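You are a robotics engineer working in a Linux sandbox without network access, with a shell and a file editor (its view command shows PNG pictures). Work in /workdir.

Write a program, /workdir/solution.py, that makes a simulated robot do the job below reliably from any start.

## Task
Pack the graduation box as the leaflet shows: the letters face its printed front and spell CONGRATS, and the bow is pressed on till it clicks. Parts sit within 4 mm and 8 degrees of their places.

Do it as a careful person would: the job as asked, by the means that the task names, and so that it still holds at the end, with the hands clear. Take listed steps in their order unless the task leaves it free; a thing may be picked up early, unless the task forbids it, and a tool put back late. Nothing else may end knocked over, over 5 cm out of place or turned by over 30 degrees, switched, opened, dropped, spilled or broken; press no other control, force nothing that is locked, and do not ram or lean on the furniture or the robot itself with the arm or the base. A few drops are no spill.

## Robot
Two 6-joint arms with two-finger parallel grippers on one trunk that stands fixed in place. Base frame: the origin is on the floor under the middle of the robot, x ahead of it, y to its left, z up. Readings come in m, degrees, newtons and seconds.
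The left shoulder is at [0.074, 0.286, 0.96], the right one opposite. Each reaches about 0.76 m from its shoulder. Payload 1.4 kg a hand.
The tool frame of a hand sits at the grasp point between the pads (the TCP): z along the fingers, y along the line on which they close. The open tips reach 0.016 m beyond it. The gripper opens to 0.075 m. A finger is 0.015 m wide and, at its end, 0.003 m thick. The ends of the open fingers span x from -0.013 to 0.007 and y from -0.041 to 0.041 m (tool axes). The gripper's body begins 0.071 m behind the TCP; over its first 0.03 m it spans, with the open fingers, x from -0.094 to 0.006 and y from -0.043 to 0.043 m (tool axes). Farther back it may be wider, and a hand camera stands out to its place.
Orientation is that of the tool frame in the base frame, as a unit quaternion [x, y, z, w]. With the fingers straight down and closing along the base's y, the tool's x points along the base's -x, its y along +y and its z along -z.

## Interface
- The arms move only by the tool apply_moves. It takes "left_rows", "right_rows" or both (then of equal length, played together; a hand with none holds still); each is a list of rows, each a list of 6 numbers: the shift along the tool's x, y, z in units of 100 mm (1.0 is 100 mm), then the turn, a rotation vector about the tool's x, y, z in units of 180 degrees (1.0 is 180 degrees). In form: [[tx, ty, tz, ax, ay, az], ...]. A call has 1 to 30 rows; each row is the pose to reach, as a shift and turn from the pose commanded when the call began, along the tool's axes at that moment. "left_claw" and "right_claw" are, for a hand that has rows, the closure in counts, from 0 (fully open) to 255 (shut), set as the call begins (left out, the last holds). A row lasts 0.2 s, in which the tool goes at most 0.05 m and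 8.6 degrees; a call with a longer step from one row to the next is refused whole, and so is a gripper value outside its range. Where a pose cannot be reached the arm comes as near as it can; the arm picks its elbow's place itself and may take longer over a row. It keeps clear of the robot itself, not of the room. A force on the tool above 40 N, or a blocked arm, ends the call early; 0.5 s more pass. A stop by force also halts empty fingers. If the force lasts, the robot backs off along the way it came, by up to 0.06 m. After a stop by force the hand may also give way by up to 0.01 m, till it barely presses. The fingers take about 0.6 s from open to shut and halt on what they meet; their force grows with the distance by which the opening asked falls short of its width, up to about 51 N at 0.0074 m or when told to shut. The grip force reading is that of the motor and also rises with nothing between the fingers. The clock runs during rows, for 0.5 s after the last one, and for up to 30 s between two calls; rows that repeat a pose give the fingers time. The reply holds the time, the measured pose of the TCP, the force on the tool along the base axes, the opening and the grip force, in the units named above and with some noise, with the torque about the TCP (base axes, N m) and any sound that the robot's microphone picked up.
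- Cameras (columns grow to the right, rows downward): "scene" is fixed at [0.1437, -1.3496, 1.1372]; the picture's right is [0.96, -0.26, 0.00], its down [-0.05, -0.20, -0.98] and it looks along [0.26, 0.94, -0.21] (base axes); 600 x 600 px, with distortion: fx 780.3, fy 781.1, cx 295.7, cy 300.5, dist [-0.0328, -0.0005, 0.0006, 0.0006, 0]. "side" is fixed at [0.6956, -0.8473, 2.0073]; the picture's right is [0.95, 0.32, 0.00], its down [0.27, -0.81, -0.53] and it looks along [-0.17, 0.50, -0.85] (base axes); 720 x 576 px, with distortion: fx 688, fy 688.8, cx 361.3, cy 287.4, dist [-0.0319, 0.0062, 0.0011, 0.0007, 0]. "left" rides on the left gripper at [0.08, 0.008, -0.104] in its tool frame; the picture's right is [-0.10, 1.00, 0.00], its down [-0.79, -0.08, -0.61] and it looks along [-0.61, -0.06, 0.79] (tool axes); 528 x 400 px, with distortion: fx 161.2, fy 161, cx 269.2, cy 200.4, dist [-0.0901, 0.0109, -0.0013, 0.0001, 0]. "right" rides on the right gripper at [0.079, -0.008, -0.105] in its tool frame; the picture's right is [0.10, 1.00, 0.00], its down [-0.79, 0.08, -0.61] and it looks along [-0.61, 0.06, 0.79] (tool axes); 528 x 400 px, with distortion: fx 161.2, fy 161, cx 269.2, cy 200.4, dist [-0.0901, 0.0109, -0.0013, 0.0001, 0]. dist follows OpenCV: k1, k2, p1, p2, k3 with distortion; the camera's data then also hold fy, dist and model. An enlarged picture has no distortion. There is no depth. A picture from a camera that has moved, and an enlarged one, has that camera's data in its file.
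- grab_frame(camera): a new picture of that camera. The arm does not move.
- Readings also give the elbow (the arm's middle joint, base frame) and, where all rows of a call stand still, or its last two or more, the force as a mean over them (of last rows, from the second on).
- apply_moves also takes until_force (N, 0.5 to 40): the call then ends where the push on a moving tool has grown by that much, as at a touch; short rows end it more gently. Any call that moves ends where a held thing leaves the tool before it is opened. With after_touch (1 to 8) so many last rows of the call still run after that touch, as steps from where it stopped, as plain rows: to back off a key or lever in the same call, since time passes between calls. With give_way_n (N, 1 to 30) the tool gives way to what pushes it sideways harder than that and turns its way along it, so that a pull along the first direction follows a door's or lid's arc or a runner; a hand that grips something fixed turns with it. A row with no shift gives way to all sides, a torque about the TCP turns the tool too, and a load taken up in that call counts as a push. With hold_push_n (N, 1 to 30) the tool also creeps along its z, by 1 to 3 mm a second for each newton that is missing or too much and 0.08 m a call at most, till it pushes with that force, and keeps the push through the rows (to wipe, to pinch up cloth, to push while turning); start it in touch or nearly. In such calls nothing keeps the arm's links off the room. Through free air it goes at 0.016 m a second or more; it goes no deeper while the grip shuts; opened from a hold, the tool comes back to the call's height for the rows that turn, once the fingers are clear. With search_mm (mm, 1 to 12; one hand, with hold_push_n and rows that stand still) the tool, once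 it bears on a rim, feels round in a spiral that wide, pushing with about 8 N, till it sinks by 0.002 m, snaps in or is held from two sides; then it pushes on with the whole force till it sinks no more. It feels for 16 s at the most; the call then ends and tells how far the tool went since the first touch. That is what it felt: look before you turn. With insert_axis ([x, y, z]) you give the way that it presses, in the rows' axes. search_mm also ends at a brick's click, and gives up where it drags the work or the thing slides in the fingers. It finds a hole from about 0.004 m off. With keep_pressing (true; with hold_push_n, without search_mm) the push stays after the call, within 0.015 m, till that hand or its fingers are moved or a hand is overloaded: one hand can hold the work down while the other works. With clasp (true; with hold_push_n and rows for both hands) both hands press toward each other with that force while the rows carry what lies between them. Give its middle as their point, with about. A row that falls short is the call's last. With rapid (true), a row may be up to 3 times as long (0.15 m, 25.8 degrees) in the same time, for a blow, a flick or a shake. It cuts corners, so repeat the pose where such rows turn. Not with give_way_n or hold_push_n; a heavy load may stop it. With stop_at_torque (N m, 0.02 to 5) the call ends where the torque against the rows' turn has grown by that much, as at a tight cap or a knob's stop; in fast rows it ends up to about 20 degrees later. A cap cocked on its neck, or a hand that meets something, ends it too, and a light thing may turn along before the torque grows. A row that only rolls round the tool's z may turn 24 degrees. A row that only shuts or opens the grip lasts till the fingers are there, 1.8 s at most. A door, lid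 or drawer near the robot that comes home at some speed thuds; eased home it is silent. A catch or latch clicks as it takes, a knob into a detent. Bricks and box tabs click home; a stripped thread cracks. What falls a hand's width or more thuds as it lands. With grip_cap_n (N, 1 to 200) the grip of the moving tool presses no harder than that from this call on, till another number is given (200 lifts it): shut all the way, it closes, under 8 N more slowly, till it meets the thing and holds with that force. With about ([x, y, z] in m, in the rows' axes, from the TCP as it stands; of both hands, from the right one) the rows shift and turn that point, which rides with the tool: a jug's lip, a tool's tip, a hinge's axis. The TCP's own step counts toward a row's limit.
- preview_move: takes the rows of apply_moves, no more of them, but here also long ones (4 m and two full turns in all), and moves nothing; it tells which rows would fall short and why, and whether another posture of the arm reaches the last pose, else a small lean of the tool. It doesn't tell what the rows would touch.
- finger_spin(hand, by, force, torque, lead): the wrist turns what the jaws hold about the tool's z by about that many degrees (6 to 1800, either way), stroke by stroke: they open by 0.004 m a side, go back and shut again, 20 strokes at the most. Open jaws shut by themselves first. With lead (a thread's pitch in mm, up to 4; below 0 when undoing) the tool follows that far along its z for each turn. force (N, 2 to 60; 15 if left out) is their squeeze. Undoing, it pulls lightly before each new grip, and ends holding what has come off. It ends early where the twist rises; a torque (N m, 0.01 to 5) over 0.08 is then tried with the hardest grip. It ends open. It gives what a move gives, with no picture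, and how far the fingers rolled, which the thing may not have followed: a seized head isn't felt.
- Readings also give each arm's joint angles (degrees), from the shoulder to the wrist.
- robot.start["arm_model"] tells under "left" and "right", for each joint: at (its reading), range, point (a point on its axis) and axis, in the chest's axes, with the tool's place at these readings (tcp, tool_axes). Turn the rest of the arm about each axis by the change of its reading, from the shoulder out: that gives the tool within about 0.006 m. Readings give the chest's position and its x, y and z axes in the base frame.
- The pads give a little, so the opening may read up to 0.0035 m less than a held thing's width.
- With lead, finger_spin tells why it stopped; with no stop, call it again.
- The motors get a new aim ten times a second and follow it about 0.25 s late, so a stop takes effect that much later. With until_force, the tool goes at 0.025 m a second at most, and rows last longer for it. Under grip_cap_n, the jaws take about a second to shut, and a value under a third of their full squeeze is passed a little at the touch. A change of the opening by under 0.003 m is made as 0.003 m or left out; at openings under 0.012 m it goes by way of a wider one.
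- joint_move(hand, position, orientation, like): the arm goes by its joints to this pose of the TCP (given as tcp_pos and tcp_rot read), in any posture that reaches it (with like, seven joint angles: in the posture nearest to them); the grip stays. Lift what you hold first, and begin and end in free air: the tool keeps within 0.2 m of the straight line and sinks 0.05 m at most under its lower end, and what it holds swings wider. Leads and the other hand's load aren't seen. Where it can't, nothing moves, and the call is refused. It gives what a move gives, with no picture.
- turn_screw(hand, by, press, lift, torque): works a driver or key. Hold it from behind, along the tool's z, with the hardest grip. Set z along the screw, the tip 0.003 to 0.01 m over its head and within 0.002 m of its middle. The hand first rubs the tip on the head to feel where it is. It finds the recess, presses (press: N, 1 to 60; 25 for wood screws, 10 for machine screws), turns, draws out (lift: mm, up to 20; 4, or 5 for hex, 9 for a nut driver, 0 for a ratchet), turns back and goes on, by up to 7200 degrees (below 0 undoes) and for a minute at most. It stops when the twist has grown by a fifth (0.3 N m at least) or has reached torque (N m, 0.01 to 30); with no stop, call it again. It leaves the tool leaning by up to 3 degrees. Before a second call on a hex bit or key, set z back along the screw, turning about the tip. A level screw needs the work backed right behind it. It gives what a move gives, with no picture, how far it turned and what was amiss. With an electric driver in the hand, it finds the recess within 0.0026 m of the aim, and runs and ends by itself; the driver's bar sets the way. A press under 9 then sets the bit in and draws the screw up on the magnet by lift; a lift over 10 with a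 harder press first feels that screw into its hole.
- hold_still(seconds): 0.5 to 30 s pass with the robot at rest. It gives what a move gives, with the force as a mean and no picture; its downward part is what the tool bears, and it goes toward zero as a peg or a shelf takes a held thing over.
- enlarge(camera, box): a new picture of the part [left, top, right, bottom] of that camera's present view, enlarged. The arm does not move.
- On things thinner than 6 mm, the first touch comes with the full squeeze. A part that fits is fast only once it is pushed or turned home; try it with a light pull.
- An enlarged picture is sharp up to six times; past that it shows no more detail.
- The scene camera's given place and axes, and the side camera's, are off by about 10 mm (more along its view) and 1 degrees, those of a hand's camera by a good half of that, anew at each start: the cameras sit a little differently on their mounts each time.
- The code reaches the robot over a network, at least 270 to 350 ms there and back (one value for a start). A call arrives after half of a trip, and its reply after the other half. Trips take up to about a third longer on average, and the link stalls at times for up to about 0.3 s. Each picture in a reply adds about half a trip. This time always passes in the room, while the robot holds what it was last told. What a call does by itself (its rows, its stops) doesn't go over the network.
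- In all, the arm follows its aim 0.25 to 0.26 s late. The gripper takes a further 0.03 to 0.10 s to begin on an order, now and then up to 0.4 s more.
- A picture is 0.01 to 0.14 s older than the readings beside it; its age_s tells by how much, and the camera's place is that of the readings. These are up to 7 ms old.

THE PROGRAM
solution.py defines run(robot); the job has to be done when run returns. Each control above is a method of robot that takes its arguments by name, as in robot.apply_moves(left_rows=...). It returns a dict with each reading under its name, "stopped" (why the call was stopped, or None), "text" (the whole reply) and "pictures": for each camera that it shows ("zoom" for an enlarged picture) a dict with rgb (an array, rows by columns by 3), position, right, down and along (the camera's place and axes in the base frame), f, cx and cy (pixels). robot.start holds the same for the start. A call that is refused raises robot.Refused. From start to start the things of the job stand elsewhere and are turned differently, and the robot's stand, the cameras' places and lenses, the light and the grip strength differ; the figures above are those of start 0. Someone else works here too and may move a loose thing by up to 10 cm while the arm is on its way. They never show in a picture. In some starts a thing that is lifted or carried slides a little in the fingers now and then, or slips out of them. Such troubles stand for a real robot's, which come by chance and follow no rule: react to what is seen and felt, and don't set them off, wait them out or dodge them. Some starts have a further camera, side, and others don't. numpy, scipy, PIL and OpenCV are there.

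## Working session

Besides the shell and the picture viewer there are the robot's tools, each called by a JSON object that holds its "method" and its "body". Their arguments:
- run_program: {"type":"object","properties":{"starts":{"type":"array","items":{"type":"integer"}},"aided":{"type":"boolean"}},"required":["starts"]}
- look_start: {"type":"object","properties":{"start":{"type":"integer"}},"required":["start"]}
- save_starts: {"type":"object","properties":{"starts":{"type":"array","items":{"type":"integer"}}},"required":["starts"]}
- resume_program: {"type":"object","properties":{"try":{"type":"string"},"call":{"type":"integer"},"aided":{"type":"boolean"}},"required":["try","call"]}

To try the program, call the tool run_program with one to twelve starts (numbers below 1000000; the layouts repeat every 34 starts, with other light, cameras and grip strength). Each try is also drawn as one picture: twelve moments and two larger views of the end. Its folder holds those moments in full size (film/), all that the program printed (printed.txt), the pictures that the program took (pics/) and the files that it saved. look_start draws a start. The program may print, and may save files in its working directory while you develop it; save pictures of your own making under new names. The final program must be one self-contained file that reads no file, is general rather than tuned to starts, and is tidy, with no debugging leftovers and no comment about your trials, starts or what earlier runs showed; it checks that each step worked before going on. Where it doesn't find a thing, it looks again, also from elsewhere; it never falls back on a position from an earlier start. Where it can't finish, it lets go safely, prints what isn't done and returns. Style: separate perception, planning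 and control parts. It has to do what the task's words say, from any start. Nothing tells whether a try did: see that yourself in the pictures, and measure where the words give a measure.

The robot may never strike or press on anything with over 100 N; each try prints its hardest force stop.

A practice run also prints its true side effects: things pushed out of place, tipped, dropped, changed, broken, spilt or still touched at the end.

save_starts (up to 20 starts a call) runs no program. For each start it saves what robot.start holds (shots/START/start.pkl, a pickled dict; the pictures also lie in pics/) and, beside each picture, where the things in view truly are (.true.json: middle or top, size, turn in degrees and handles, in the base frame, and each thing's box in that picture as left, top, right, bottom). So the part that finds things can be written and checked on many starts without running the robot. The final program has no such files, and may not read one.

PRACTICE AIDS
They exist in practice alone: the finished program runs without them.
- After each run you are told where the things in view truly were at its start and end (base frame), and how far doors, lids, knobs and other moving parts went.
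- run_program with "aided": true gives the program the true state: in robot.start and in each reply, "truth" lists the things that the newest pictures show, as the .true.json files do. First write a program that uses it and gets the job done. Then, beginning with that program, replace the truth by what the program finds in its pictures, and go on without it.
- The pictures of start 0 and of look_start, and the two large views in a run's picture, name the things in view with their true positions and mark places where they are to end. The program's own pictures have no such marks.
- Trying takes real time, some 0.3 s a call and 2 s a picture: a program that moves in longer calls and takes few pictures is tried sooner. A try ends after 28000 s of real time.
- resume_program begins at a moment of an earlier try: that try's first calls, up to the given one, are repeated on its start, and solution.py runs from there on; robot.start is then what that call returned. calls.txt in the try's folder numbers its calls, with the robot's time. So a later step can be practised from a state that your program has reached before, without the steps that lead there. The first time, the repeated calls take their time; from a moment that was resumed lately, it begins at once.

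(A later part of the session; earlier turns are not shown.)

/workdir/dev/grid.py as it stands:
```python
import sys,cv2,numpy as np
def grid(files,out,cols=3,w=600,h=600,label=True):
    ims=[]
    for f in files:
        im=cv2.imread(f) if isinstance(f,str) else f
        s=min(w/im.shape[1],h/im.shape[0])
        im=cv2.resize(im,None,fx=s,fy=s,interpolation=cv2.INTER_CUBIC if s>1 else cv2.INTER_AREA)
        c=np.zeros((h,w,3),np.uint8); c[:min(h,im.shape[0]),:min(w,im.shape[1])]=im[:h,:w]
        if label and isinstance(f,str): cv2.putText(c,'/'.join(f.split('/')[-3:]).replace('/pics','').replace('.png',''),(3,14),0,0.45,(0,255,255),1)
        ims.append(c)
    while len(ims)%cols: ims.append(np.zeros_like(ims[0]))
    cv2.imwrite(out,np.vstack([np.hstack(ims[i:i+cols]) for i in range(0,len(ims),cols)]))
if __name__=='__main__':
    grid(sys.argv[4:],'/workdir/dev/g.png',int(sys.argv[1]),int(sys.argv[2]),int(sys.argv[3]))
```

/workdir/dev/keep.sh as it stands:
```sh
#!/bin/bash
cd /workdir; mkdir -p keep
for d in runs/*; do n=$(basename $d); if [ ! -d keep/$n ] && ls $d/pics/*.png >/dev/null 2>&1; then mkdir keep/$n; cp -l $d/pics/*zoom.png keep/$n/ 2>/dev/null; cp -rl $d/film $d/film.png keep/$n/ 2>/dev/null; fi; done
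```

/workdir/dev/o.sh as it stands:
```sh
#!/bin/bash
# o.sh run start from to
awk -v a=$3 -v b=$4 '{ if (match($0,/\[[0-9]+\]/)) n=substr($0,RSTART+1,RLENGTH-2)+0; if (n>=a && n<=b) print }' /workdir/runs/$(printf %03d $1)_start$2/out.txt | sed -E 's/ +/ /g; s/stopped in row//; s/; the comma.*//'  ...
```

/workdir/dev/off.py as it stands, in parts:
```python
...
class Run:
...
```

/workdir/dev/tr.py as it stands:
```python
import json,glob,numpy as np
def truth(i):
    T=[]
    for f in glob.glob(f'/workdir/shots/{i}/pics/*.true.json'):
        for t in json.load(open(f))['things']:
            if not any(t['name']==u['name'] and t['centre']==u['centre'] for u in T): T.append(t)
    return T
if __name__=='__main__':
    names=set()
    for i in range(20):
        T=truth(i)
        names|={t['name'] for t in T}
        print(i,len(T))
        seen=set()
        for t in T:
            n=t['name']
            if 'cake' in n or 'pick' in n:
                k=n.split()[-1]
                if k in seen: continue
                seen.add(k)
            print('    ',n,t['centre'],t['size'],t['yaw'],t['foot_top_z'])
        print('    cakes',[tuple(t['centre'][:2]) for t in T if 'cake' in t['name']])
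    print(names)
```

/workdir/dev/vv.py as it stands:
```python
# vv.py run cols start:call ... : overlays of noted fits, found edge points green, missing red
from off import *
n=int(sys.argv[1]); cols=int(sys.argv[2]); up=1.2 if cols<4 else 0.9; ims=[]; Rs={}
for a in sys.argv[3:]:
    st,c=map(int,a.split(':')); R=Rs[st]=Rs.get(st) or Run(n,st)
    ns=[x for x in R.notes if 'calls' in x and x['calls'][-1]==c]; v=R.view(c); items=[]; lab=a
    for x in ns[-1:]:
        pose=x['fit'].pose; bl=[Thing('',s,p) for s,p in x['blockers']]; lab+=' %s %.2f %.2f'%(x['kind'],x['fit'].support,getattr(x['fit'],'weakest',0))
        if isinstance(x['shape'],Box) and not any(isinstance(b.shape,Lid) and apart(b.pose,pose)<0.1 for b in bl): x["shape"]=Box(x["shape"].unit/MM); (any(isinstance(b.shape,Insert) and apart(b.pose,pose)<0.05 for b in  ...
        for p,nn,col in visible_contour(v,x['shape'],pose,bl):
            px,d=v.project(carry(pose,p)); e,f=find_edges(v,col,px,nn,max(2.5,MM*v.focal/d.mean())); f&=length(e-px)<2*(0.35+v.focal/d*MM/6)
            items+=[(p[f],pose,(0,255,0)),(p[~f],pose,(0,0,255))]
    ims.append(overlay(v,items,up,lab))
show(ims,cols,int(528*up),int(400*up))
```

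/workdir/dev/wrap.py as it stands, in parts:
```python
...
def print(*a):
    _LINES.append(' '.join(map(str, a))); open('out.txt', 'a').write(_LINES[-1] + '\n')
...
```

```bash
cd /workdir/dev; python3 - <<'E'
from off import *
R=Run(78,57)
for a,b in ((497,558),(575,636),(678,739)):
    out=''
    for n,name,kw,e in R.log:
        if a<n<b:
            if name=='apply_moves' and 'grip_cap_n' in kw: out+='\n%d claw %.1f: '%(n,75*(1-kw['left_claw']/255))
            out+=' %.1f/%.1f'%(e['left_finger_gap']*1e3,e['left_gripper_force'])
    print(out)
for n,name,kw,e in R.log:
    if n>486 and name=='enlarge':
        for t in e.get('truth',[]):
            if 'lemon' in t['name'] and t['centre'][0]>0.7: print(n,t['centre'],t['yaw'],end=' | ')
E
```

```text
498 claw 41.8:  41.6/0.1 41.6/0.0 41.6/0.1 41.6/0.1 41.6/0.0 60.6/0.0
504 claw 41.2:  41.6/0.1 41.6/0.0 41.6/0.1 41.6/0.1 41.6/0.1 60.6/0.0
510 claw 40.6:  40.6/0.0 40.6/0.0 40.6/0.0 40.6/0.1 40.6/0.0 60.6/0.0
516 claw 40.0:  39.7/0.0 39.7/0.1 39.7/0.1 39.7/0.1 39.7/0.0 60.6/0.1
522 claw 39.4:  39.7/0.1 39.7/0.1 39.7/0.1 39.7/0.1 39.7/0.0 60.6/0.1
528 claw 38.8:  38.6/0.1 38.6/0.0 38.6/0.1 38.6/0.0 38.6/0.1 60.6/0.1
534 claw 38.2:  38.6/0.0 38.6/0.1 38.6/0.0 38.6/0.1 38.6/0.1 60.6/0.0
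540 claw 37.6:  37.6/0.0 37.6/0.0 37.6/0.2 37.6/0.1 37.6/0.0 60.6/0.2
546 claw 36.8:  36.6/0.2 36.6/0.1 36.6/0.2 36.6/0.3 36.6/0.0 60.6/0.1
552 claw 36.2:  36.6/0.2 36.6/0.1 36.6/0.1 36.6/0.0 36.6/0.1 60.6/0.1

576 claw 41.8:  41.6/0.0 41.6/0.0 41.6/0.1 41.6/0.1 41.6/0.0 60.6/0.1
582 claw 41.2:  41.6/0.1 41.6/0.0 41.6/0.0 41.6/0.0 41.6/0.0 60.6/0.1
588 claw 40.6:  40.6/0.1 40.6/0.0 40.6/0.0 40.6/0.1 40.6/0.1 60.6/0.0
594 claw 40.0:  39.7/0.1 39.7/0.0 39.7/0.1 39.7/0.1 39.7/0.1 60.6/0.1
600 claw 39.4:  39.7/0.1 39.7/0.0 39.7/0.0 39.7/0.0 39.7/0.1 60.6/0.1
606 claw 38.8:  38.6/0.1 38.6/0.0 38.6/0.0 38.6/0.0 38.6/0.0 60.6/0.1
612 claw 38.2:  38.6/0.1 38.6/0.0 38.6/0.0 38.6/0.1 38.6/0.1 60.6/0.0
618 claw 37.6:  37.6/0.1 37.6/0.0 37.6/0.1 37.6/0.2 37.6/0.1 60.6/0.1
624 claw 36.8:  36.6/0.1 36.6/0.1 36.6/0.0 36.6/0.0 36.6/0.0 60.6/0.0
630 claw 36.2:  36.6/0.1 36.6/0.0 36.6/0.1 36.6/0.0 36.6/0.0 60.6/0.0

679 claw 41.8:  41.6/0.2 41.6/0.1 41.6/0.0 41.6/0.0 41.6/0.1 60.6/0.0
685 claw 41.2:  41.6/0.1 41.6/0.0 41.6/0.0 41.6/0.0 41.6/0.1 60.6/0.1
691 claw 40.6:  40.6/0.1 40.6/0.1 40.6/0.1 40.6/0.0 40.6/0.0 60.6/0.0
697 claw 40.0:  39.7/0.0 39.7/0.1 39.7/0.0 39.7/0.1 39.7/0.1 60.6/0.1
703 claw 39.4:  39.7/0.0 39.7/0.0 39.7/0.0 39.7/0.1 39.7/0.0 60.6/0.1
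709 claw 38.8:  38.6/0.6 38.6/0.3 38.6/0.6 38.6/0.3 38.6/0.3 60.6/0.0
715 claw 38.2:  38.6/0.0 38.6/0.0 38.6/0.0 38.6/0.1 38.6/0.1 60.6/0.0
721 claw 37.6:  37.6/0.1 37.6/0.1 37.6/0.0 37.6/0.0 37.6/0.0 60.6/0.0
727 claw 36.8:  36.6/0.5 36.6/0.3 36.6/0.1 36.6/0.5 36.6/0.8 60.6/0.1
733 claw 36.2:  35.7/0.3 35.7/0.3 35.7/0.1 35.7/0.3 35.7/0.3 60.6/0.0
487 [0.767, 0.122, 0.763] 125.0 | 491 [0.767, 0.122, 0.763] 125.0 | 493 [0.767, 0.122, 0.763] 125.0 | 497 [0.767, 0.122, 0.763] 125.0 | 562 [0.768, 0.124, 0.763] 125.0 | 565 [0.768, 0.124, 0.763] 125.0 | 566 [0.768, 0.124, 0.763] 125.0 | 569 [0.768, 0.124, 0.763] 125.0 | 571 [0.768, 0.124, 0.763] 125.0 | 575 [0.768, 0.124, 0.763] 125.0 | 640 [0.768, 0.124, 0.763] 125.0 | 643 [0.768, 0.124, 0.763] 125.0 | 644 [0.768, 0.124, 0.763] 125.0 | 647 [0.768, 0.124, 0.763] 125.0 | 649 [0.768, 0.124, 0.763] 125.0 | 653 [0.768, 0.124, 0.763] 125.0 | 659 [0.768, 0.124, 0.763] 125.0 | 662 [0.768, 0.124, 0.763] 125.0 | 665 [0.768, 0.124, 0.763] 125.0 | 669 [0.768, 0.124, 0.763] 125.0 | 672 [0.768, 0.124, 0.763] 125.0 | 674 [0.768, 0.124, 0.763] 125.0 | 678 [0.768, 0.124, 0.763] 125.0 | 743 [0.772, 0.126, 0.763] 132.0 | 746 [0.772, 0.126, 0.763] 132.0 | 747 [0.772, 0.126, 0.763] 132.0 | 750 [0.772, 0.126, 0.763] 132.0 | 752 [0.772, 0.126, 0.763] 132.0 | 756 [0.772, 0.126, 0.763] 132.0 | 821 [0.802, 0.115, 0.763] -154.0 | 824 [0.802, 0.115, 0.763] -154.0 | 825 [0.802, 0.115, 0.763] -154.0 | 
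```

```bash
cd /workdir/dev; ./o.sh 78 61 640 830 150
```

```text
[641] locate pick C sup 1.00 n 139 d -1.7 -0.2 0.7 | 0.1 -0.1 -0.0 | truth -1.2 -1.3 -0.8 yaw 89.7
[643] down pick C err -0.4 -0.4 0.1 | -0.1 0.0 0.2 gap 44.5 grip 0.1 F 0.4 -0.9 1.7 J3 119
[645] locate pick C sup 0.99 n 135 d 0.0 -0.2 0.0 | -0.1 -0.2 -0.8 | truth -1.3 -1.5 -0.8 yaw 88.9
[646] gripped pick C err -0.1 0.3 -0.0 | 0.1 0.1 1.2 gap 28.6 grip 7.4 F 0.9 0.4 0.4 J3 119
[651] hold pick C sup 0.97 n 125 d -1.5 -0.2 -0.3 | -0.6 3.0 -0.6 | truth -0.4 -0.7 -1.7 yaw 88.7
[652] locate box sup 0.94 n 236 d -1.1 1.4 0.3 | 0.1 0.2 -0.0 | truth -1.5 -0.9 -1.0 yaw -89.7
[653] locate lemon cake sup 0.59 n 261 d -1.1 0.0 1.0 | -0.0 -0.0 -0.0 | truth -1.4 -0.4 -1.0 yaw 22.2
[653] miss pick C max 2.5 z 32.6 32.6
[654] hover pick C err 0.9 -0.2 -0.5 | 0.1 0.1 -0.0 gap 28.6 grip 7.8 F 2.5 2.3 -0.1 J3 72
[656] hold pick C sup 0.98 n 123 d -1.4 -0.2 -0.3 | -0.5 2.8 -1.4 | truth -1.0 -0.3 -1.8 yaw 87.6
[657] locate box sup 0.96 n 211 d -0.3 -0.5 -0.0 | 0.0 0.2 -0.1 | truth -1.9 -1.3 -1.0 yaw -89.8
[658] locate lemon cake sup 0.59 n 229 d 0.1 0.1 -0.2 | -0.1 0.2 -0.2 | truth -1.6 -0.7 -1.3 yaw 22.0
[658] miss pick C max 0.8 z -1.4 -1.4
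[659] seated pick C err -0.5 0.7 -0.1 | 0.2 0.1 0.1 gap 28.6 grip 7.8 F 0.0 -0.4 1.3 J3 74
[661] hold pick C sup 0.97 n 91 d -0.5 -0.2 0.0 | -0.6 0.3 -0.0 | truth -1.5 -0.5 -1.7 yaw 88.8
[661] locate lemon cake sup 0.56 n 165 d -0.7 -0.4 -0.3 | -0.1 0.4 0.0 | truth -2.3 -1.1 -1.6 yaw 22.0
[661] miss pick C max 1.1 z 0.5 0.5
[662] seated pick C err 0.6 -0.2 0.2 | 0.3 -0.2 0.0 gap 28.6 grip 7.7 F -3.4 -2.6 -0.4 J3 70
[664] hold pick C sup 0.97 n 73 d -0.3 -0.1 0.1 | -0.2 -0.1 0.2 | truth -1.0 -0.9 -1.9 yaw 89.4
[664] locate lemon cake sup 0.63 n 179 d -0.0 0.6 0.2 | -0.2 0.1 0.2 | truth -2.4 -0.5 -0.9 yaw 22.2
[664] miss pick C max 0.7 z -0.0 -0.0
[667] locate pick C sup 0.95 n 133 d 0.3 0.5 0.6 | -2.9 1.3 0.7 | truth -0.8 -0.9 -0.7 yaw -90.0
[667] result pick C 122.4 -67.5 1.2 yaw 0.8 False
== pick C left tilt 28 cost 3.0 
[673] locate pick C sup 0.98 n 86 d 0.3 -0.5 0.0 | -0.3 1.3 -0.3 | truth 0.3 -0.7 -0.7 yaw 89.8
[675] locate pick C sup 0.92 n 128 d -2.4 -1.3 0.0 | -3.2 1.5 0.2 | truth -1.1 -0.4 -0.7 yaw 89.9
[677] down pick C err 0.3 -0.1 -0.3 | -0.0 0.0 -0.1 gap 45.4 grip 0.0 F 0.6 0.8 1.2 J3 63
[679] locate pick C sup 0.86 n 124 d -0.1 -2.5 -0.5 | -3.2 0.8 -0.1 | truth -0.5 -0.7 -1.3 yaw 89.8
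[680] gripped pick C err -0.0 -0.7 0.1 | 0.0 -0.2 0.4 gap 28.3 grip 11.3 F -1.5 0.8 0.6 J3 63
[684] hold pick C sup 0.82 n 125 d -1.3 -1.5 -0.4 | -2.1 3.2 0.2 | truth -0.4 -1.3 -1.8 yaw 89.2
[685] locate box sup 0.96 n 119 d 2.1 0.5 -1.4 | -0.1 0.2 -0.4 | truth 0.2 -0.8 -2.4 yaw 89.9
[686] locate chocolate sup 0.71 n 242 d -0.9 0.7 1.3 | 0.0 -0.2 0.3 | truth -0.6 -0.7 -2.1 yaw -22.5
[686] miss pick C max 4.9 z 19.1 19.1
[687] hover pick C err 0.2 0.0 0.3 | -0.0 0.2 0.2 gap 28.3 grip 11.7 F 3.1 -1.6 0.1 J3 59
[689] hold pick C sup 0.72 n 124 d -2.1 -1.3 -0.6 | -1.9 4.9 -0.5 | truth 0.1 -0.8 -2.8 yaw 89.3
[690] locate box sup 0.99 n 102 d -0.2 0.4 -0.1 | 0.0 0.3 0.2 | truth 0.0 -0.4 -2.5 yaw -89.9
[691] locate chocolate sup 0.74 n 231 d 0.2 0.1 -0.3 | 0.1 0.3 -0.1 | truth -0.7 -0.0 -2.5 yaw -22.4
[691] miss pick C max 0.5 z 0.9 0.9
[692] seated pick C err -0.3 0.2 -0.1 | -0.1 0.2 0.1 gap 28.3 grip 11.4 F 3.0 -0.8 0.3 J3 64
[694] hold pick C sup 0.92 n 93 d -0.5 -1.4 -0.4 | -2.0 1.6 -0.2 | truth -0.1 0.3 -2.4 yaw 89.7
[694] locate chocolate sup 0.70 n 161 d -0.2 0.6 0.1 | 0.1 0.7 0.3 | truth -0.8 0.6 -2.0 yaw -22.1
[694] miss pick C max 1.5 z 0.2 0.2
[695] seated pick C err -0.1 -0.7 0.4 | 0.1 -0.3 -0.0 gap 28.3 grip 11.0 F -4.4 1.1 -0.5 J3 60
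[697] hold pick C sup 0.96 n 74 d -0.6 -1.2 -0.2 | -1.9 1.3 -0.1 | truth -0.4 -0.3 -2.2 yaw 90.0
[697] locate chocolate sup 0.72 n 187 d -0.1 -0.8 0.0 | 0.1 0.4 1.4 | truth -1.0 -0.2 -2.4 yaw 22.3
[697] miss pick C max 0.4 z 1.1 1.1
[700] locate pick C sup 1.00 n 127 d 0.5 -0.3 0.6 | 0.4 -0.2 0.3 | truth 0.5 -0.5 -2.8 yaw -89.6
[700] result pick C 0.3 0.7 0.5 yaw 0.3 True
== pick O right tilt 24 cost 10.0 
[706] locate pick O sup 0.98 n 125 d -0.2 -3.5 -0.2 | 0.4 -0.1 0.6 | truth 1.0 -0.8 -1.0 yaw 89.6
[708] locate pick O sup 1.00 n 187 d -2.0 -0.1 0.3 | 0.0 0.1 0.1 | truth -0.9 -1.0 -0.8 yaw 89.7
[710] down pick O err -0.8 0.7 -1.0 | -0.0 0.1 -0.0 gap 44.5 grip 0.0 F -0.3 -0.9 1.2 J3 106
[712] locate pick O sup 1.00 n 185 d -0.4 -0.4 0.1 | -0.4 0.4 0.2 | truth -1.1 -1.3 -0.7 yaw 89.9
[713] gripped pick O err -0.5 1.8 -1.1 | 0.1 0.0 -0.3 gap 28.3 grip 10.3 F 1.0 -1.0 -0.3 J3 106
[718] hold pick O sup 0.98 n 172 d -1.5 -1.6 -0.1 | -2.5 2.5 -0.2 | truth -0.8 -0.4 -1.1 yaw -89.9
[719] locate box sup 0.97 n 229 d -1.6 -0.5 1.3 | 0.0 0.2 0.2 | truth -1.6 -0.9 -1.2 yaw -89.7
[720] locate lemon cake sup 0.60 n 259 d 0.0 0.1 0.3 | 0.0 0.0 -0.0 | truth -1.2 -1.1 -1.3 yaw 22.2
[720] miss pick O max 1.7 z 32.1 32.1
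[721] hover pick O err -0.4 0.0 -1.3 | -0.0 0.3 0.1 gap 28.3 grip 10.0 F 3.0 2.8 0.2 J3 73
[723] hold pick O sup 0.93 n 168 d -1.4 -1.8 -0.2 | -2.8 2.1 0.6 | truth -1.9 -1.5 -1.3 yaw -89.8
[724] locate box sup 0.97 n 206 d -0.5 -0.8 -0.1 | -0.1 0.2 -0.2 | truth -2.1 -1.7 -1.3 yaw -89.8
[725] locate lemon cake sup 0.60 n 225 d 0.1 0.1 -0.1 | -0.1 0.2 -0.0 | truth -1.6 -1.7 -1.5 yaw 22.0
[725] miss pick O max 0.5 z -1.4 -1.4
[726] seated pick O err -0.3 -0.4 -0.5 | 0.4 0.0 0.2 gap 28.3 grip 9.9 F 0.9 0.1 0.6 J3 75
[728] hold pick O sup 0.98 n 137 d -0.7 -1.6 -0.1 | -2.5 1.0 0.1 | truth -1.3 -1.0 -1.6 yaw -89.5
[728] locate lemon cake sup 0.55 n 165 d -0.4 -0.5 -0.2 | -0.2 0.5 -0.1 | truth -1.9 -1.1 -1.7 yaw 21.9
[728] miss pick O max 1.5 z -0.6 -0.6
[729] seated pick O err -0.3 -0.0 0.3 | 0.3 0.1 0.1 gap 28.3 grip 9.9 F -3.0 -1.8 -0.1 J3 74
[731] hold pick O sup 0.92 n 119 d -0.6 -1.4 -0.0 | -2.1 0.7 -0.0 | truth -1.4 -0.4 -1.8 yaw -89.8
[731] locate lemon cake sup 0.67 n 178 d -0.0 -0.2 0.2 | -0.3 0.1 0.7 | truth -2.1 -1.2 -1.0 yaw -22.4
[731] miss pick O max 0.3 z -0.0 -0.0
[734] locate pick O sup 0.61 n 180 d 0.1 0.0 0.8 | -0.0 -0.2 0.8 | truth -1.3 -1.1 -1.6 yaw -89.2
[734] result pick O 62.5 -71.3 1.8 yaw 0.7 False
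== pick O left tilt 28 cost 4.4 
[740] locate pick O sup 0.45 n 134 d 0.4 -0.1 1.7 | -0.2 -0.2 -0.7 | truth -1.0 -1.1 0.1 yaw -89.9
[740] LOST pick O
[747] again box sup 0.98 n 209 d -4.0 -4.4 -0.3 | 0.1 0.2 0.2 | truth -1.0 -0.4 -1.2 yaw -89.8
[753] seen pick O ['0.75/48/144', '0.53/76/108', '0.44/103/127', '0.71/24/66'] 0
[759] seen pick O ['0.52/153/99', '0.82/33/145', '0.69/36/95', '0.55/58/102'] 0
[765] seen pick O ['0.55/60/140', '0.48/90/133', '0.54/54/91', '0.59/27/166'] 0
[771] seen pick O ['0.62/74/93', '0.54/81/105', '0.60/48/138', '0.47/76/134'] 0
[772] again pick O sup 0.60 n 105 d 1.7 0.3 0.9 | -0.2 0.1 25.2 | truth -0.4 -1.1 -1.4 yaw -89.0
== pick O left tilt 28 cost 3.9 
[778] locate pick O sup 0.47 n 136 d 1.9 0.1 2.3 | 0.0 -0.1 24.1 | truth -0.3 -1.5 0.0 yaw -90.0
[778] LOST pick O
[786] seen pick O ['0.72/54/113', '0.48/114/105', '0.83/24/67', '0.58/31/116'] 0
[787] again pick O sup 0.29 n 103 d -1.5 -1.7 -2.1 | 3.5 5.4 1.5 | truth -1.2 95.6 -27.2 yaw -70.9
[793] seen pick O ['0.82/34/146', '0.68/38/95', '0.69/36/136', '0.65/26/156'] 0
[799] seen pick O ['0.63/65/89', '0.69/42/152', '0.59/46/158', '0.46/87/28'] 0
[800] again pick O sup 0.31 n 131 d -0.2 -2.0 2.3 | -15.1 4.3 1.0 | truth 11.1 27.9 -16.7 yaw -25.4
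[806] seen pick O ['0.54/74/129', '0.58/55/133', '0.55/51/46', '0.67/30/144'] 0
[812] seen pick O ['0.57/109/105', '0.49/116/98', '0.57/51/116', '0.73/15/162'] 0
```

```bash
cd /workdir; cat src/45_survey.py
```

```text
# ======================================================================================
# Perception: what stands where
# ======================================================================================

@dataclass(eq=False)
class Thing:
    name: str
    shape: Shape
    pose: np.ndarray
    base: "Thing" = None
    is_askew: bool = False

    def __post_init__(self):
        self.level, self.trail, self.false_alarms = self.pose[2, 3], [], 0

    @property
    def middle(self):
        return carry(self.pose, [0, 0, self.shape.height / 2])

    @property
    def bottom(self):
        """The lowest thing of the stack that it belongs to."""
        return self.base.bottom if self.base else self

    def hides(self, camera, points):
        return self.shape.hides(carry(inverse(self.pose), camera), carry(inverse(self.pose), points))

    def distance(self, points):
        """From each point to the thing; negative inside it and under it."""
        x, y, z = np.moveaxis(carry(inverse(self.pose), points), -1, 0)
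        nearest = np.inf
        for middle_x, middle_y, half_x, half_y, rounding, top in self.shape.columns:
            beside = corner_distance(np.abs(x - middle_x) - half_x, np.abs(y - middle_y) - half_y) - rounding
            nearest = np.minimum(nearest, corner_distance(beside, z - top))
        return nearest

    def beside(self, spots):
        """From each spot of the table to the thing's footprint."""
        return self.distance(np.concatenate([spots[..., :2], np.full(spots.shape[:-1] + (1,), -1.0)], -1))


@dataclass(eq=False)
class RoundThing:
    """A candidate for a cake or the bow: how plainly its icing shows, its colour, and how it fits as either."""

    icing: float
    tint: tuple
    as_cake: np.ndarray
    as_bow: Fit


def corner_distance(first, second):
    return np.hypot(np.maximum(first, 0), np.maximum(second, 0)) + np.minimum(np.maximum(first, second), 0)


def best_views(views, point, radius, count):
    """The views that show the point largest and from the steepest angle."""
    def merit(view):
        ray = origin(view.pose) - point
        return view.focal / length(ray) * (max(ray[2], 0) / length(ray)) ** 1.5

    showing = [view for view in views if view.shows(view.project(point + circle(radius, 0))[0]).all()]
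    return sorted(showing, key=merit, reverse=True)[:count]


def narrowing(reach):
    return np.r_[reach, np.geomspace(reach, MM, 6)]


def colours_at(views, points):
    return np.concatenate([np.zeros((0, 3))] + [sample(view.rgb, view.project(points)[0]) for view in views])


def clear_of(things, margin):
    return lambda spots: np.min([thing.beside(spots) for thing in things], 0) > margin


def table_outline(views, table, things):
    """The convex outline of the plain surface round the things."""
    plain = (plan_map(views, "table", table) > 0.7).astype(np.uint8)
    patches = cv2.connectedComponents(cv2.morphologyEx(plain, cv2.MORPH_OPEN, np.ones((9, 9), np.uint8)))[1].ravel()
    spots = lattice(PLAN_X, PLAN_Y)
    spots = spots[(patches > 0) & np.isin(patches, patches[~clear_of(things, 0.02)(spots)])]
    return spots[hull(spots * 1000)]


class Scene:
    """All parts of the kit. The cakes are listed in no order, the picks in the order of their letters."""

    def __init__(self, views, box, scale, chest):
        self.table, self.scale = box[2, 3], scale
        self.things = []
        self.box = self.add("box", Box(scale), box)
        self.insert = self.find("insert", Insert(scale), views)
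        self.rack = self.find("rack", Rack(scale), views, RackedPicks(scale))
        self.lid = self.find("lid", Lid(scale), views)
        self.leaflet = self.find_leaflet(views)
        self.outline = table_outline(views, self.table, self.things)
        self.cakes, self.bow = self.find_round_things(views)
        self.picks = self.find_picks(views)
        self.add("stand", Stand(), shift(*chest))
        self.box.shape.plan_colour = "not table"

    def add(self, *description):
        self.things.append(Thing(*description))
        return self.things[-1]

    def move(self, thing, pose):
        """Notes a new pose of the thing, and of all that stands on it."""
        for other in self.stack_on(thing):
            other.level += pose[2, 3] - thing.pose[2, 3]
            self.move(other, pose @ inverse(thing.pose) @ other.pose)
        thing.pose = pose

    def others(self, *things):
        return [thing for thing in self.things if thing not in things]

    def stack(self, bottom):
        return [thing for thing in self.things if thing.bottom is bottom]

    def stack_on(self, base):
        return [thing for thing in self.things if thing.base is base]

    @property
    def loose_things(self):
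        """The cakes and the bow, as far as they are on the table."""
        return [thing for thing in self.cakes + [self.bow] if not thing.base]

    def blockers(self, thing):
        """What may hide a part of the thing."""
        return [other for other in self.others(thing) if other.beside(thing.middle) < thing.shape.radius + 0.1]

    def measure(self, thing, views, reach, rise=None):
        """Fits a thing within reach of where it is thought to be. It is that far off only if that fits clearly better."""
        def fit(guess, reach):
            spread = [reach, reach, rise, wobble, wobble, min(reach / shape.radius, 10 * DEG)]
            return fit_shape(views, shape, guess, spread, narrowing(reach), self.blockers(thing), prior)

        shape, prior = thing.shape, upright(*origin(thing.pose)[:2], thing.level, heading(thing.pose))
        prior, wobble, rise = (thing.pose, 10 * DEG, reach) if thing.is_askew else (prior, shape.wobble, rise or shape.rise)
        far = fit(thing.pose if has_fallen(thing.pose) else shape.settle(views, thing.pose, reach), reach)
        near = far if thing.is_askew else fit(thing.pose, 0.3 * reach)
        return far if far.trust > near.trust + 0.05 else near

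    def accept(self, thing, fit):
        self.move(thing, fit.pose if thing.is_askew else thing.shape.levelled(fit.pose))

    def measure_held(self, thing, view):
        """Fits a thing in the fingers, and tells whether it has slid there, as it has if that fits clearly better."""
        def fit(pose, reach, blockers):
            found = fit_shape([view], shape, squash @ pose, [reach] * 3 + [reach / 0.04] * 3, narrowing(reach), blockers)
            return replace(found, pose=inverse(squash) @ found.pose)

        def merit(found):
            slip = unscrew(inverse(pad) @ found.pose @ inverse(thing.pose) @ pad)
            evidence = found.evidence - 0.35 * max(found.points - first.points, 0)
            return evidence / max(first.points, 1) - length(slip[:3]) / 0.06 - shape.steadiness * abs(slip[4])

        shape, pad, blockers = thing.shape, view.hand @ shift(*PAD), self.blockers(thing)
        share = min(1, view.gap / (shape.grip.width * shape.unit)) if shape.is_springy else 1
        squash = pad @ np.diag([1, share, 1, 1]) @ inverse(pad)
        first = fit(thing.pose, 2 * MM, blockers)
        if first.support > shape.sure_support:
            return first, False
        slides = lattice([-5, 0, 5], [0, -5, -10], [-10, 10]), lattice([0], [0], [-45, -32, -20, -5, 5, 20, 32, 45])
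        x, z, angle = (np.concatenate(slides) * [MM, MM, DEG]).T
        fits = [fit(pose, 4 * MM, blockers) for pose in shift(z=z) @ pad @ shift(x) @ turn(Y, angle) @ inverse(pad) @ thing.pose]
        slid = max(fits + [fit(pose, 2 * MM, []) for pose in shape.swung(thing.pose)], key=merit)
        return (slid, True) if merit(slid) > merit(first) + 0.025 + 0.3 * (1 - shape.sure_support) else (first, False)

    def find(self, name, shape, views, contents=None):
        score, pose = candidates(views, shape, self.table, 1, clear_of(self.things, 0.04), contents)[0]
        if score < shape.least_score:
            raise Trouble(f"the {name} was not found")
        return self.add(name, shape, pose)

    def landmark(self, thing):
        """The part by which the thing's stack is found best."""
        return self.lid if self.lid.bottom is thing.bottom else thing.bottom

    def move_stack(self, thing, pose):
        self.move(thing.bottom, pose @ inverse(thing.pose) @ thing.bottom.pose)

    def guesses(self, thing, view):
        """Where a lost thing may be."""
        others = [other for other in self.others(thing.bottom) if not other.base and other.pose[2, 3] < self.table + 0.01]
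        clear = clear_of(others, -1 if thing.shape.snug and not thing.base else 0.012)
        found = candidates([view], thing.shape, thing.level, 3, lambda spots: clear(spots) & (depth_in(self.outline, spots) > 0))
        return [alike(pose, thing.pose) for score, pose in found if score > 0.2]

    def confirm(self, thing, pose, view):
        """Whether the thing is at about that pose, which is then noted."""
        last, rim = thing.pose, carry(pose, thing.shape.footprint)
        leans = thing.shape.snug and not thing.base and not clear_of(self.others(thing), 0)(rim).all()
        thing.is_askew, thing.level = leans or lean(pose) > 0, pose[2, 3]
        self.move_stack(thing, pose)
        fit = self.measure(thing, [view], 5 * MM if thing.shape.patch else 14 * MM)
        note("again", thing, [view], fit)
        if fit.points < 30 or fit.trust < 0.6:
            self.move_stack(thing, last)
            return False
        if not thing.shape.patch:
            self.move_stack(thing, thing.shape.levelled(fit.pose))
            self.accept(thing, fit)
        return True

    def may_rest(self, thing, points):
        """Whether a small thing may have come to rest at these points."""
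        nearest = np.min([other.distance(points) for other in self.others(thing)], 0)
        rests = (nearest > 0) & (np.minimum(nearest, points[..., 2] - self.table) < thing.shape.height)
        lookalikes = [other for other in self.others(thing) if other.shape.symmetry == thing.shape.symmetry > 2]
        return rests & (depth_in(self.outline, points[..., :2]) > 0) & clear_of(lookalikes + [self.leaflet], 0.012)(points)

    def recognise(self, thing, views, point):
        """The best fit of a small thing that is at about that point, whichever way up."""
        def fit(pose, reaches):
            return fit_shape(views, shape, pose, [0.015] * 3 + [30 * DEG] * 3, reaches, blockers)

        shape = thing.shape
        blockers = [other for other in self.others(thing) if other.beside(point) < 0.04]
        poses = shift(*point) @ attitudes(shape.spins) @ shift(z=-shape.patch[1] * shape.unit)
        rough = sorted((fit(pose, [8 * MM, 5 * MM, 2.5 * MM]) for pose in poses), key=lambda found: -found.evidence)
        return max((fit(found.pose, np.geomspace(5, 2, 5) * MM) for found in rough[:12]), key=lambda found: found.evidence)

    def at_rest(self, thing, pose):
        """A small thing's pose, put right by what it stands or lies on."""
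        shape = thing.shape
        if isinstance(shape, Pick):
            feet = np.r_[origin(self.rack_holes()), [carry(cake.pose, [0, 0, Cake.HOLE_FLOOR * shape.unit]) for cake in self.cakes]]
            standing = upright(*origin(shape.levelled(pose)), np.arctan2(-pose[0, 1], pose[1, 1]))
            foot = min(feet, key=lambda foot: length(foot - origin(standing)))
            if length((foot - origin(standing)) * [1, 1, 1.5]) < 12 * MM:
                return shift(z=foot[2] - standing[2, 3]) @ standing
        elif lean(pose) < 10 * DEG:
            pose = shape.levelled(pose)
        height = carry(pose, shape.corners)[:, 2].min() - self.table
        return shift(z=-height) @ pose if height < 6 * MM and self.box.beside(origin(pose)) > 0 else pose

    def small_guesses(self, thing, views):
        """Where and how a lost small thing may lie."""
        radius, height = np.array(thing.shape.patch) * thing.shape.unit
        points = patches(views, thing.shape.tint, radius, self.table, lambda points: self.may_rest(thing, points))
        fits = sorted((self.recognise(thing, views, point) for point in points), key=lambda fit: -fit.evidence)
        note("seen", thing, views, fits)
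        return [self.at_rest(thing, fit.pose) for fit in fits if fit.support > thing.shape.finding_support and fit.points > 40
                and self.may_rest(thing, carry(fit.pose, [0, 0, height]) + [0, 0, 5 * MM])]

    def rack_holes(self):
        return self.rack.pose @ shift(*Rack.HOLES.T * self.rack.shape.unit, Rack.FLOOR * self.rack.shape.unit)

    def find_leaflet(self, views):
        def score(poses):
            return shape.pictures(views, poses) * clear_of(self.things, -0.02)(carry(poses, shape.footprint)).all(-1)

        shape, behind = Leaflet(self.scale), upright(*origin(self.box.pose) + [0.25, 0, 0], -np.pi / 2)
        pose = climb(score, behind, 0.18, 0.015, 18 * DEG, 6 * DEG)
        if score(pose) < shape.least_score:
            raise Trouble("the leaflet was not found")
        return self.add("leaflet", shape, pose)

    def round_things(self, views, allowed, count):
        cake, bow, found = Cake(self.scale), Bow(self.scale), []
        for score, pose in candidates(views, cake, self.table, count, allowed):
            best = best_views(views, carry(pose, [0, 0, 0.03]), 0.022, 1)
            if best and score > cake.least_score:
                settled = cake.settle(best, pose)
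                icing = cake.icing(best, settled)
                pixels = colours_at(best, carry(settled, cake.spokes(np.pi / 8)))
                crumb = tuple(np.median(pixels[pixels[:, 2] <= np.median(pixels[:, 2])], 0))
                as_bow = fit_shape(best, bow, bow.settle(best, pose), [6 * MM, 6 * MM, 2 * MM, DEG, DEG, 10 * DEG], narrowing(4 * MM))
                found.append(RoundThing(icing, crumb, settled, as_bow))
        return found

    def find_round_things(self, views):
        def allowed(spots):
            return clear_of(self.things, 0.012)(spots) & (depth_in(self.outline, spots) > 0.01) & (spots[:, 0] < FARTHEST)

        found = sorted(self.round_things(views, allowed, 30), key=lambda entry: -entry.icing)
        golden = max((entry for entry in found if entry.as_bow.support > Bow.finding_support),
                     key=lambda entry: entry.as_bow.support, default=None)
        iced = [entry for entry in found if entry is not golden and entry.icing > Cake.LEAST_ICING][:len(FLAVOURS)]
        if not golden or len(iced) < len(FLAVOURS):
            raise Trouble("a cake or the bow was not found")
        misses = length(np.array([entry.tint for entry in iced])[:, None] - [CRUMBS[flavour] for flavour in FLAVOURS])
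        cakes = [self.add(FLAVOURS[j] + " cake", Cake(self.scale, iced[i].tint), iced[i].as_cake)
                 for i, j in zip(*linear_sum_assignment(misses))]
        pose = golden.as_bow.pose
        return cakes, self.add("bow", Bow(self.scale, golden.tint), upright(*origin(pose)[:2], self.table, heading(pose)))

    def find_picks(self, views):
        poses, unit = self.rack_holes(), self.rack.shape.unit
        disc = lattice(np.arange(-12, 13, 2), np.arange(-6, 7, 2), Pick.MIDDLE + np.arange(0, 15, 2)) * unit
        colours = []
        for pose in poses:
            pixels = colours_at(best_views(views, carry(pose, disc.mean(0)), 0.008, 2), carry(pose, disc))
            if not len(pixels):
                raise Trouble("a letter pick was not found")
            colours.append(np.median(pixels[vivid(pixels) >= np.percentile(vivid(pixels), 85)], 0))
        order = linear_sum_assignment(wrap(LETTER_HUES[:, None] - hue(np.array(colours))) ** 2)[1]
        return [self.add("pick " + letter, Pick(self.scale, tuple(colours[i]), letter), poses[i], self.rack) for letter, i in zip(LETTERS, order)]
```

```bash
cd /workdir/dev; python3 vv.py 78 3 61:734 61:740 61:772 61:778 61:731 61:673; cd ..; sed -n '86,160p' src/25_shapes.py; grep -n "^class Pick" -A75 src/25_shapes.py
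```

```text
class Shape:
    """A part whose outline shows as the end of one colour."""

    colour = plan_colour = None
    plan_height, least_score, least_support, usable_support, sure_support = 0, 0.55, 0.5, 0, 0.75
    plan_yaws, least_points, tolerance, blind_tilt = np.arange(0, 180, 3) * DEG, 30, 2.2 * MM, 90 * DEG
    # A small part may fall over. It is then found by a patch of its tint: its radius and the height of its middle.
    patch, finding_support, spins, jaw_axes = None, 0.7, np.array([0, 22]) * DEG, circle(1, 0)
    symmetry, berth, most_lean, wobble, pivot, steadiness = 2, 15 * MM, 1.5 * DEG, 0.4 * DEG, 0, 0
    is_hand = is_springy = snug = False
    rise = 2.5 * MM
    # The room that it takes, as upright columns: x, y, half length, half width, rounding, top.
    COLUMNS = []

    def __init__(self, scale=1.0, tint=None):
        self.unit, self.tint = scale * MM, tint
        self.columns = np.array(self.COLUMNS) * self.unit
        self.footprint = np.concatenate([np.zeros((1, 3))] + [rectangle(half_x, half_y, 0, 8) + circle(rounding, 0, x, y, 32)
                                                              for x, y, half_x, half_y, rounding, _ in self.columns[:1]])
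        self.solids = [solid * self.unit for solid in self.build()]
        self.screens = [planes_of(solid * self.unit) for solid in self.opaque()]
        self.corners = np.concatenate(self.solids + [np.zeros((1, 3))])
        self.height, self.radius = self.corners[:, 2].max(), length(self.corners[:, :2]).max()

    def build(self):
        """Its convex pieces."""
        return []

    def opaque(self):
        """The pieces that hide what is behind them."""
        return self.build()

    def hides(self, camera, points):
        return np.any([np.zeros(len(points), bool)] + [pierce(planes, camera, points) for planes in self.screens], 0)

    def pattern(self, x, y):
        """Where the plan colour is and where it is not, seen from above."""
        radius = np.hypot(x, y)
        return radius < 18, (radius > 29) & (radius < 35)

    def contour(self, view, pose):
        """Points of its edges, their normals in the picture, and the colour that ends there."""
        return [(*silhouette(view, pose, self.solids), self.colour)]

    def levelled(self, pose):
        """The upright pose that leaves the pivot where it is."""
        height = self.pivot * self.unit
        return upright(*carry(pose, [0, 0, height]), heading(pose)) @ shift(z=-height)

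    def swung(self, pose):
        """Poses into which it may turn as the fingers shut on it, or as it misses its seat."""
        return []

    def blindness(self, hands):
        """The cost of seating it with these grasps: seen too much from the side, it is hard to tell how far away it is."""
        return 0.6 * np.maximum(np.pi - lean(hands) - self.blind_tilt, 0) / DEG

    def entry(self, pose, depth, arm_base):
        """The poses that it passes on its way down into a seat."""
        return []

    def from_plan(self, views, pose):
        """The pose that a match of its pattern stands for."""
        return pose

    def settle(self, views, pose, reach):
        """A first guess that is near enough for the fit of the edges."""
        return pose


class Fingers(Shape):
    is_hand = True

    def contour(self, view, pose):
        points, normals = silhouette(view, pose, finger_solids(view.gap))
328:class Pick(Shape):
329-    MIDDLE, STROKE = 38.5, 2.3
330-    HALF_WAY, wobble, pivot, steadiness = 26.5 / MIDDLE, 3 * DEG, MIDDLE, 0.3
331-    tolerance, blind_tilt = 1.4 * MM, 28 * DEG
332-    patch, finding_support, spins = (14.5, MIDDLE), 0.6, np.arange(0, 180, 45) * DEG
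333-    jaw_axes = np.array([(x, 0, z) for x, z, _ in circle(1, 0) if abs(z) < 0.9] + [(0, 1, 0), (0, -1, 0)])
334-    grip, sure_support = Grip([(0, 0, 90 * DEG, 0)], MIDDLE, 0, 29, 12, slack=8, deeper=4), 0.95
335-    SWINGS = np.r_[lattice(np.arange(-14, 15, 4), [0]), lattice([-4, 0, 4], [-24, -14, -7, 7, 14, 24])] * DEG
336-    COLUMNS = [(0, 0, 14.5, 4, 0, 46), (0, 0, 9, 4, 0, 53)]
337-    # The discs with dark letters have the colours of the cakes and the insert, so their outline is not enough.
338-    DARK_LETTERS = {"O": circle(1, 0)[np.arange(-1, 24), :2] * [6, 8.1],
339-                    "N": np.concatenate([np.linspace(a, b, 9, endpoint=False) for a, b in
340-                                         itertools.pairwise(lattice([-5.45, 5.45], [-8.2, 8.2]))])}
341-
342-    def __init__(self, scale, tint, letter):
343-        super().__init__(scale, tint)
344-        self.letter, self.colour = letter, tint
345-
346-    def build(self):
347-        disc = lathe((13.5, -4), (14.5, -3), (14.5, 3), (13.5, 4))
348-        return [disc[:, [0, 2, 1]] + [0, 0, self.MIDDLE], lathe((0.8, 0), (2.1, 2), (2.1, 24))]
349-
350-    def swung(self, pose):
351-        middle, (roll, pitch) = shift(z=self.MIDDLE * self.unit), self.SWINGS.T
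352-        return pose @ middle @ turn(X, pitch) @ turn(Y, roll) @ inverse(middle)
353-
354-    def blindness(self, hands):
355-        """From straight above, the disc hides the stick."""
356-        return super().blindness(hands) + 12 * ramp(unit_length(carry(hands, CAMERA) - origin(hands))[..., 2], 0.9, 0.96)
357-
358-    def contour(self, view, pose):
359-        disc, stick = self.solids
360-        points, normals = silhouette(view, pose, [stick], [disc])
361-        # The tip counts threefold, since little else tells how far the stick has swung towards the camera.
362-        tip = np.repeat(np.flatnonzero(points[:, 2] < 1.9 * self.unit), 2)
363-        edges = [(*silhouette(view, pose, [disc]), self.colour), (points, normals, "any"), (points[tip], normals[tip], "any")]
364-        ray = carry(inverse(pose), origin(view.pose)) - disc.mean(0)
365-        facing = unit_length(ray)[1]
366-        stroke = self.STROKE * self.unit * view.focal / length(ray)
367-        if self.letter in self.DARK_LETTERS and abs(facing) > 0.3 and stroke > 4.5:
368-            line = np.insert(self.DARK_LETTERS[self.letter], 1, -4.2, 1) + [0, 0, self.MIDDLE]
369-            line = carry(turn(Z, np.pi * (facing > 0)), line * self.unit)
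370-            along = unit_length(np.diff(line, axis=0))
371-            for side in (1, -1):
372-                across = np.cross(along, [0, side, 0])
373-                rim = (line[1:] + line[:-1]) / 2 + across * self.STROKE / 2 * self.unit
374-                edges.append((rim, picture_normals(view, pose, rim, along, across), "ink"))
375-        return edges
376-
377-
378-class Lid(Shape):
379-    """Of clear plastic; it is known by its ribbon."""
380-
381-    colour, plan_colour, least_score = "ribbon", "deep gold", 0.5
382-    plan_height = TOP = 78
383-    HALF, snug, blind_tilt = (138, 78.4), True, 18 * DEG
384-    RIBBON, TAIL = 8, 20
385-    grip = Grip(lattice([0], [0], np.arange(0, 180, 10) * DEG, [0]), TOP + 9, TOP + 1, 21.2, 20, slack=12, weight=1.1)
386-    COLUMNS = [(0, 0, *HALF, 0, TOP), (0, 0, 0, 0, 10.6, TOP + 16)]
387-
388-    def build(self):
389-        return [block(*self.HALF, 0, self.TOP, 6), lathe((10.6, self.TOP), (10.6, self.TOP + 16))]
390-
391-    def opaque(self):
392-        return [block(self.RIBBON, self.HALF[1], self.TOP - 1, self.TOP)]
393-
394-    def pattern(self, x, y):
395-        x, y = np.abs(x), np.abs(y)
396-        return (x < 5) & (y < 75), (x > 12) & (x < 24) & (y < 75) | (x < 8) & (y > 84) & (y < 96)
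397-
398-    def blindness(self, hands):
399-        """The ribbon shows best from its ends."""
400-        return super().blindness(hands) + 10 * hands[..., 1, 1] ** 4
401-
402-    def entry(self, pose, depth, arm_base):
403-        """The near corner goes down first, outside the box, and is then drawn against it."""
```

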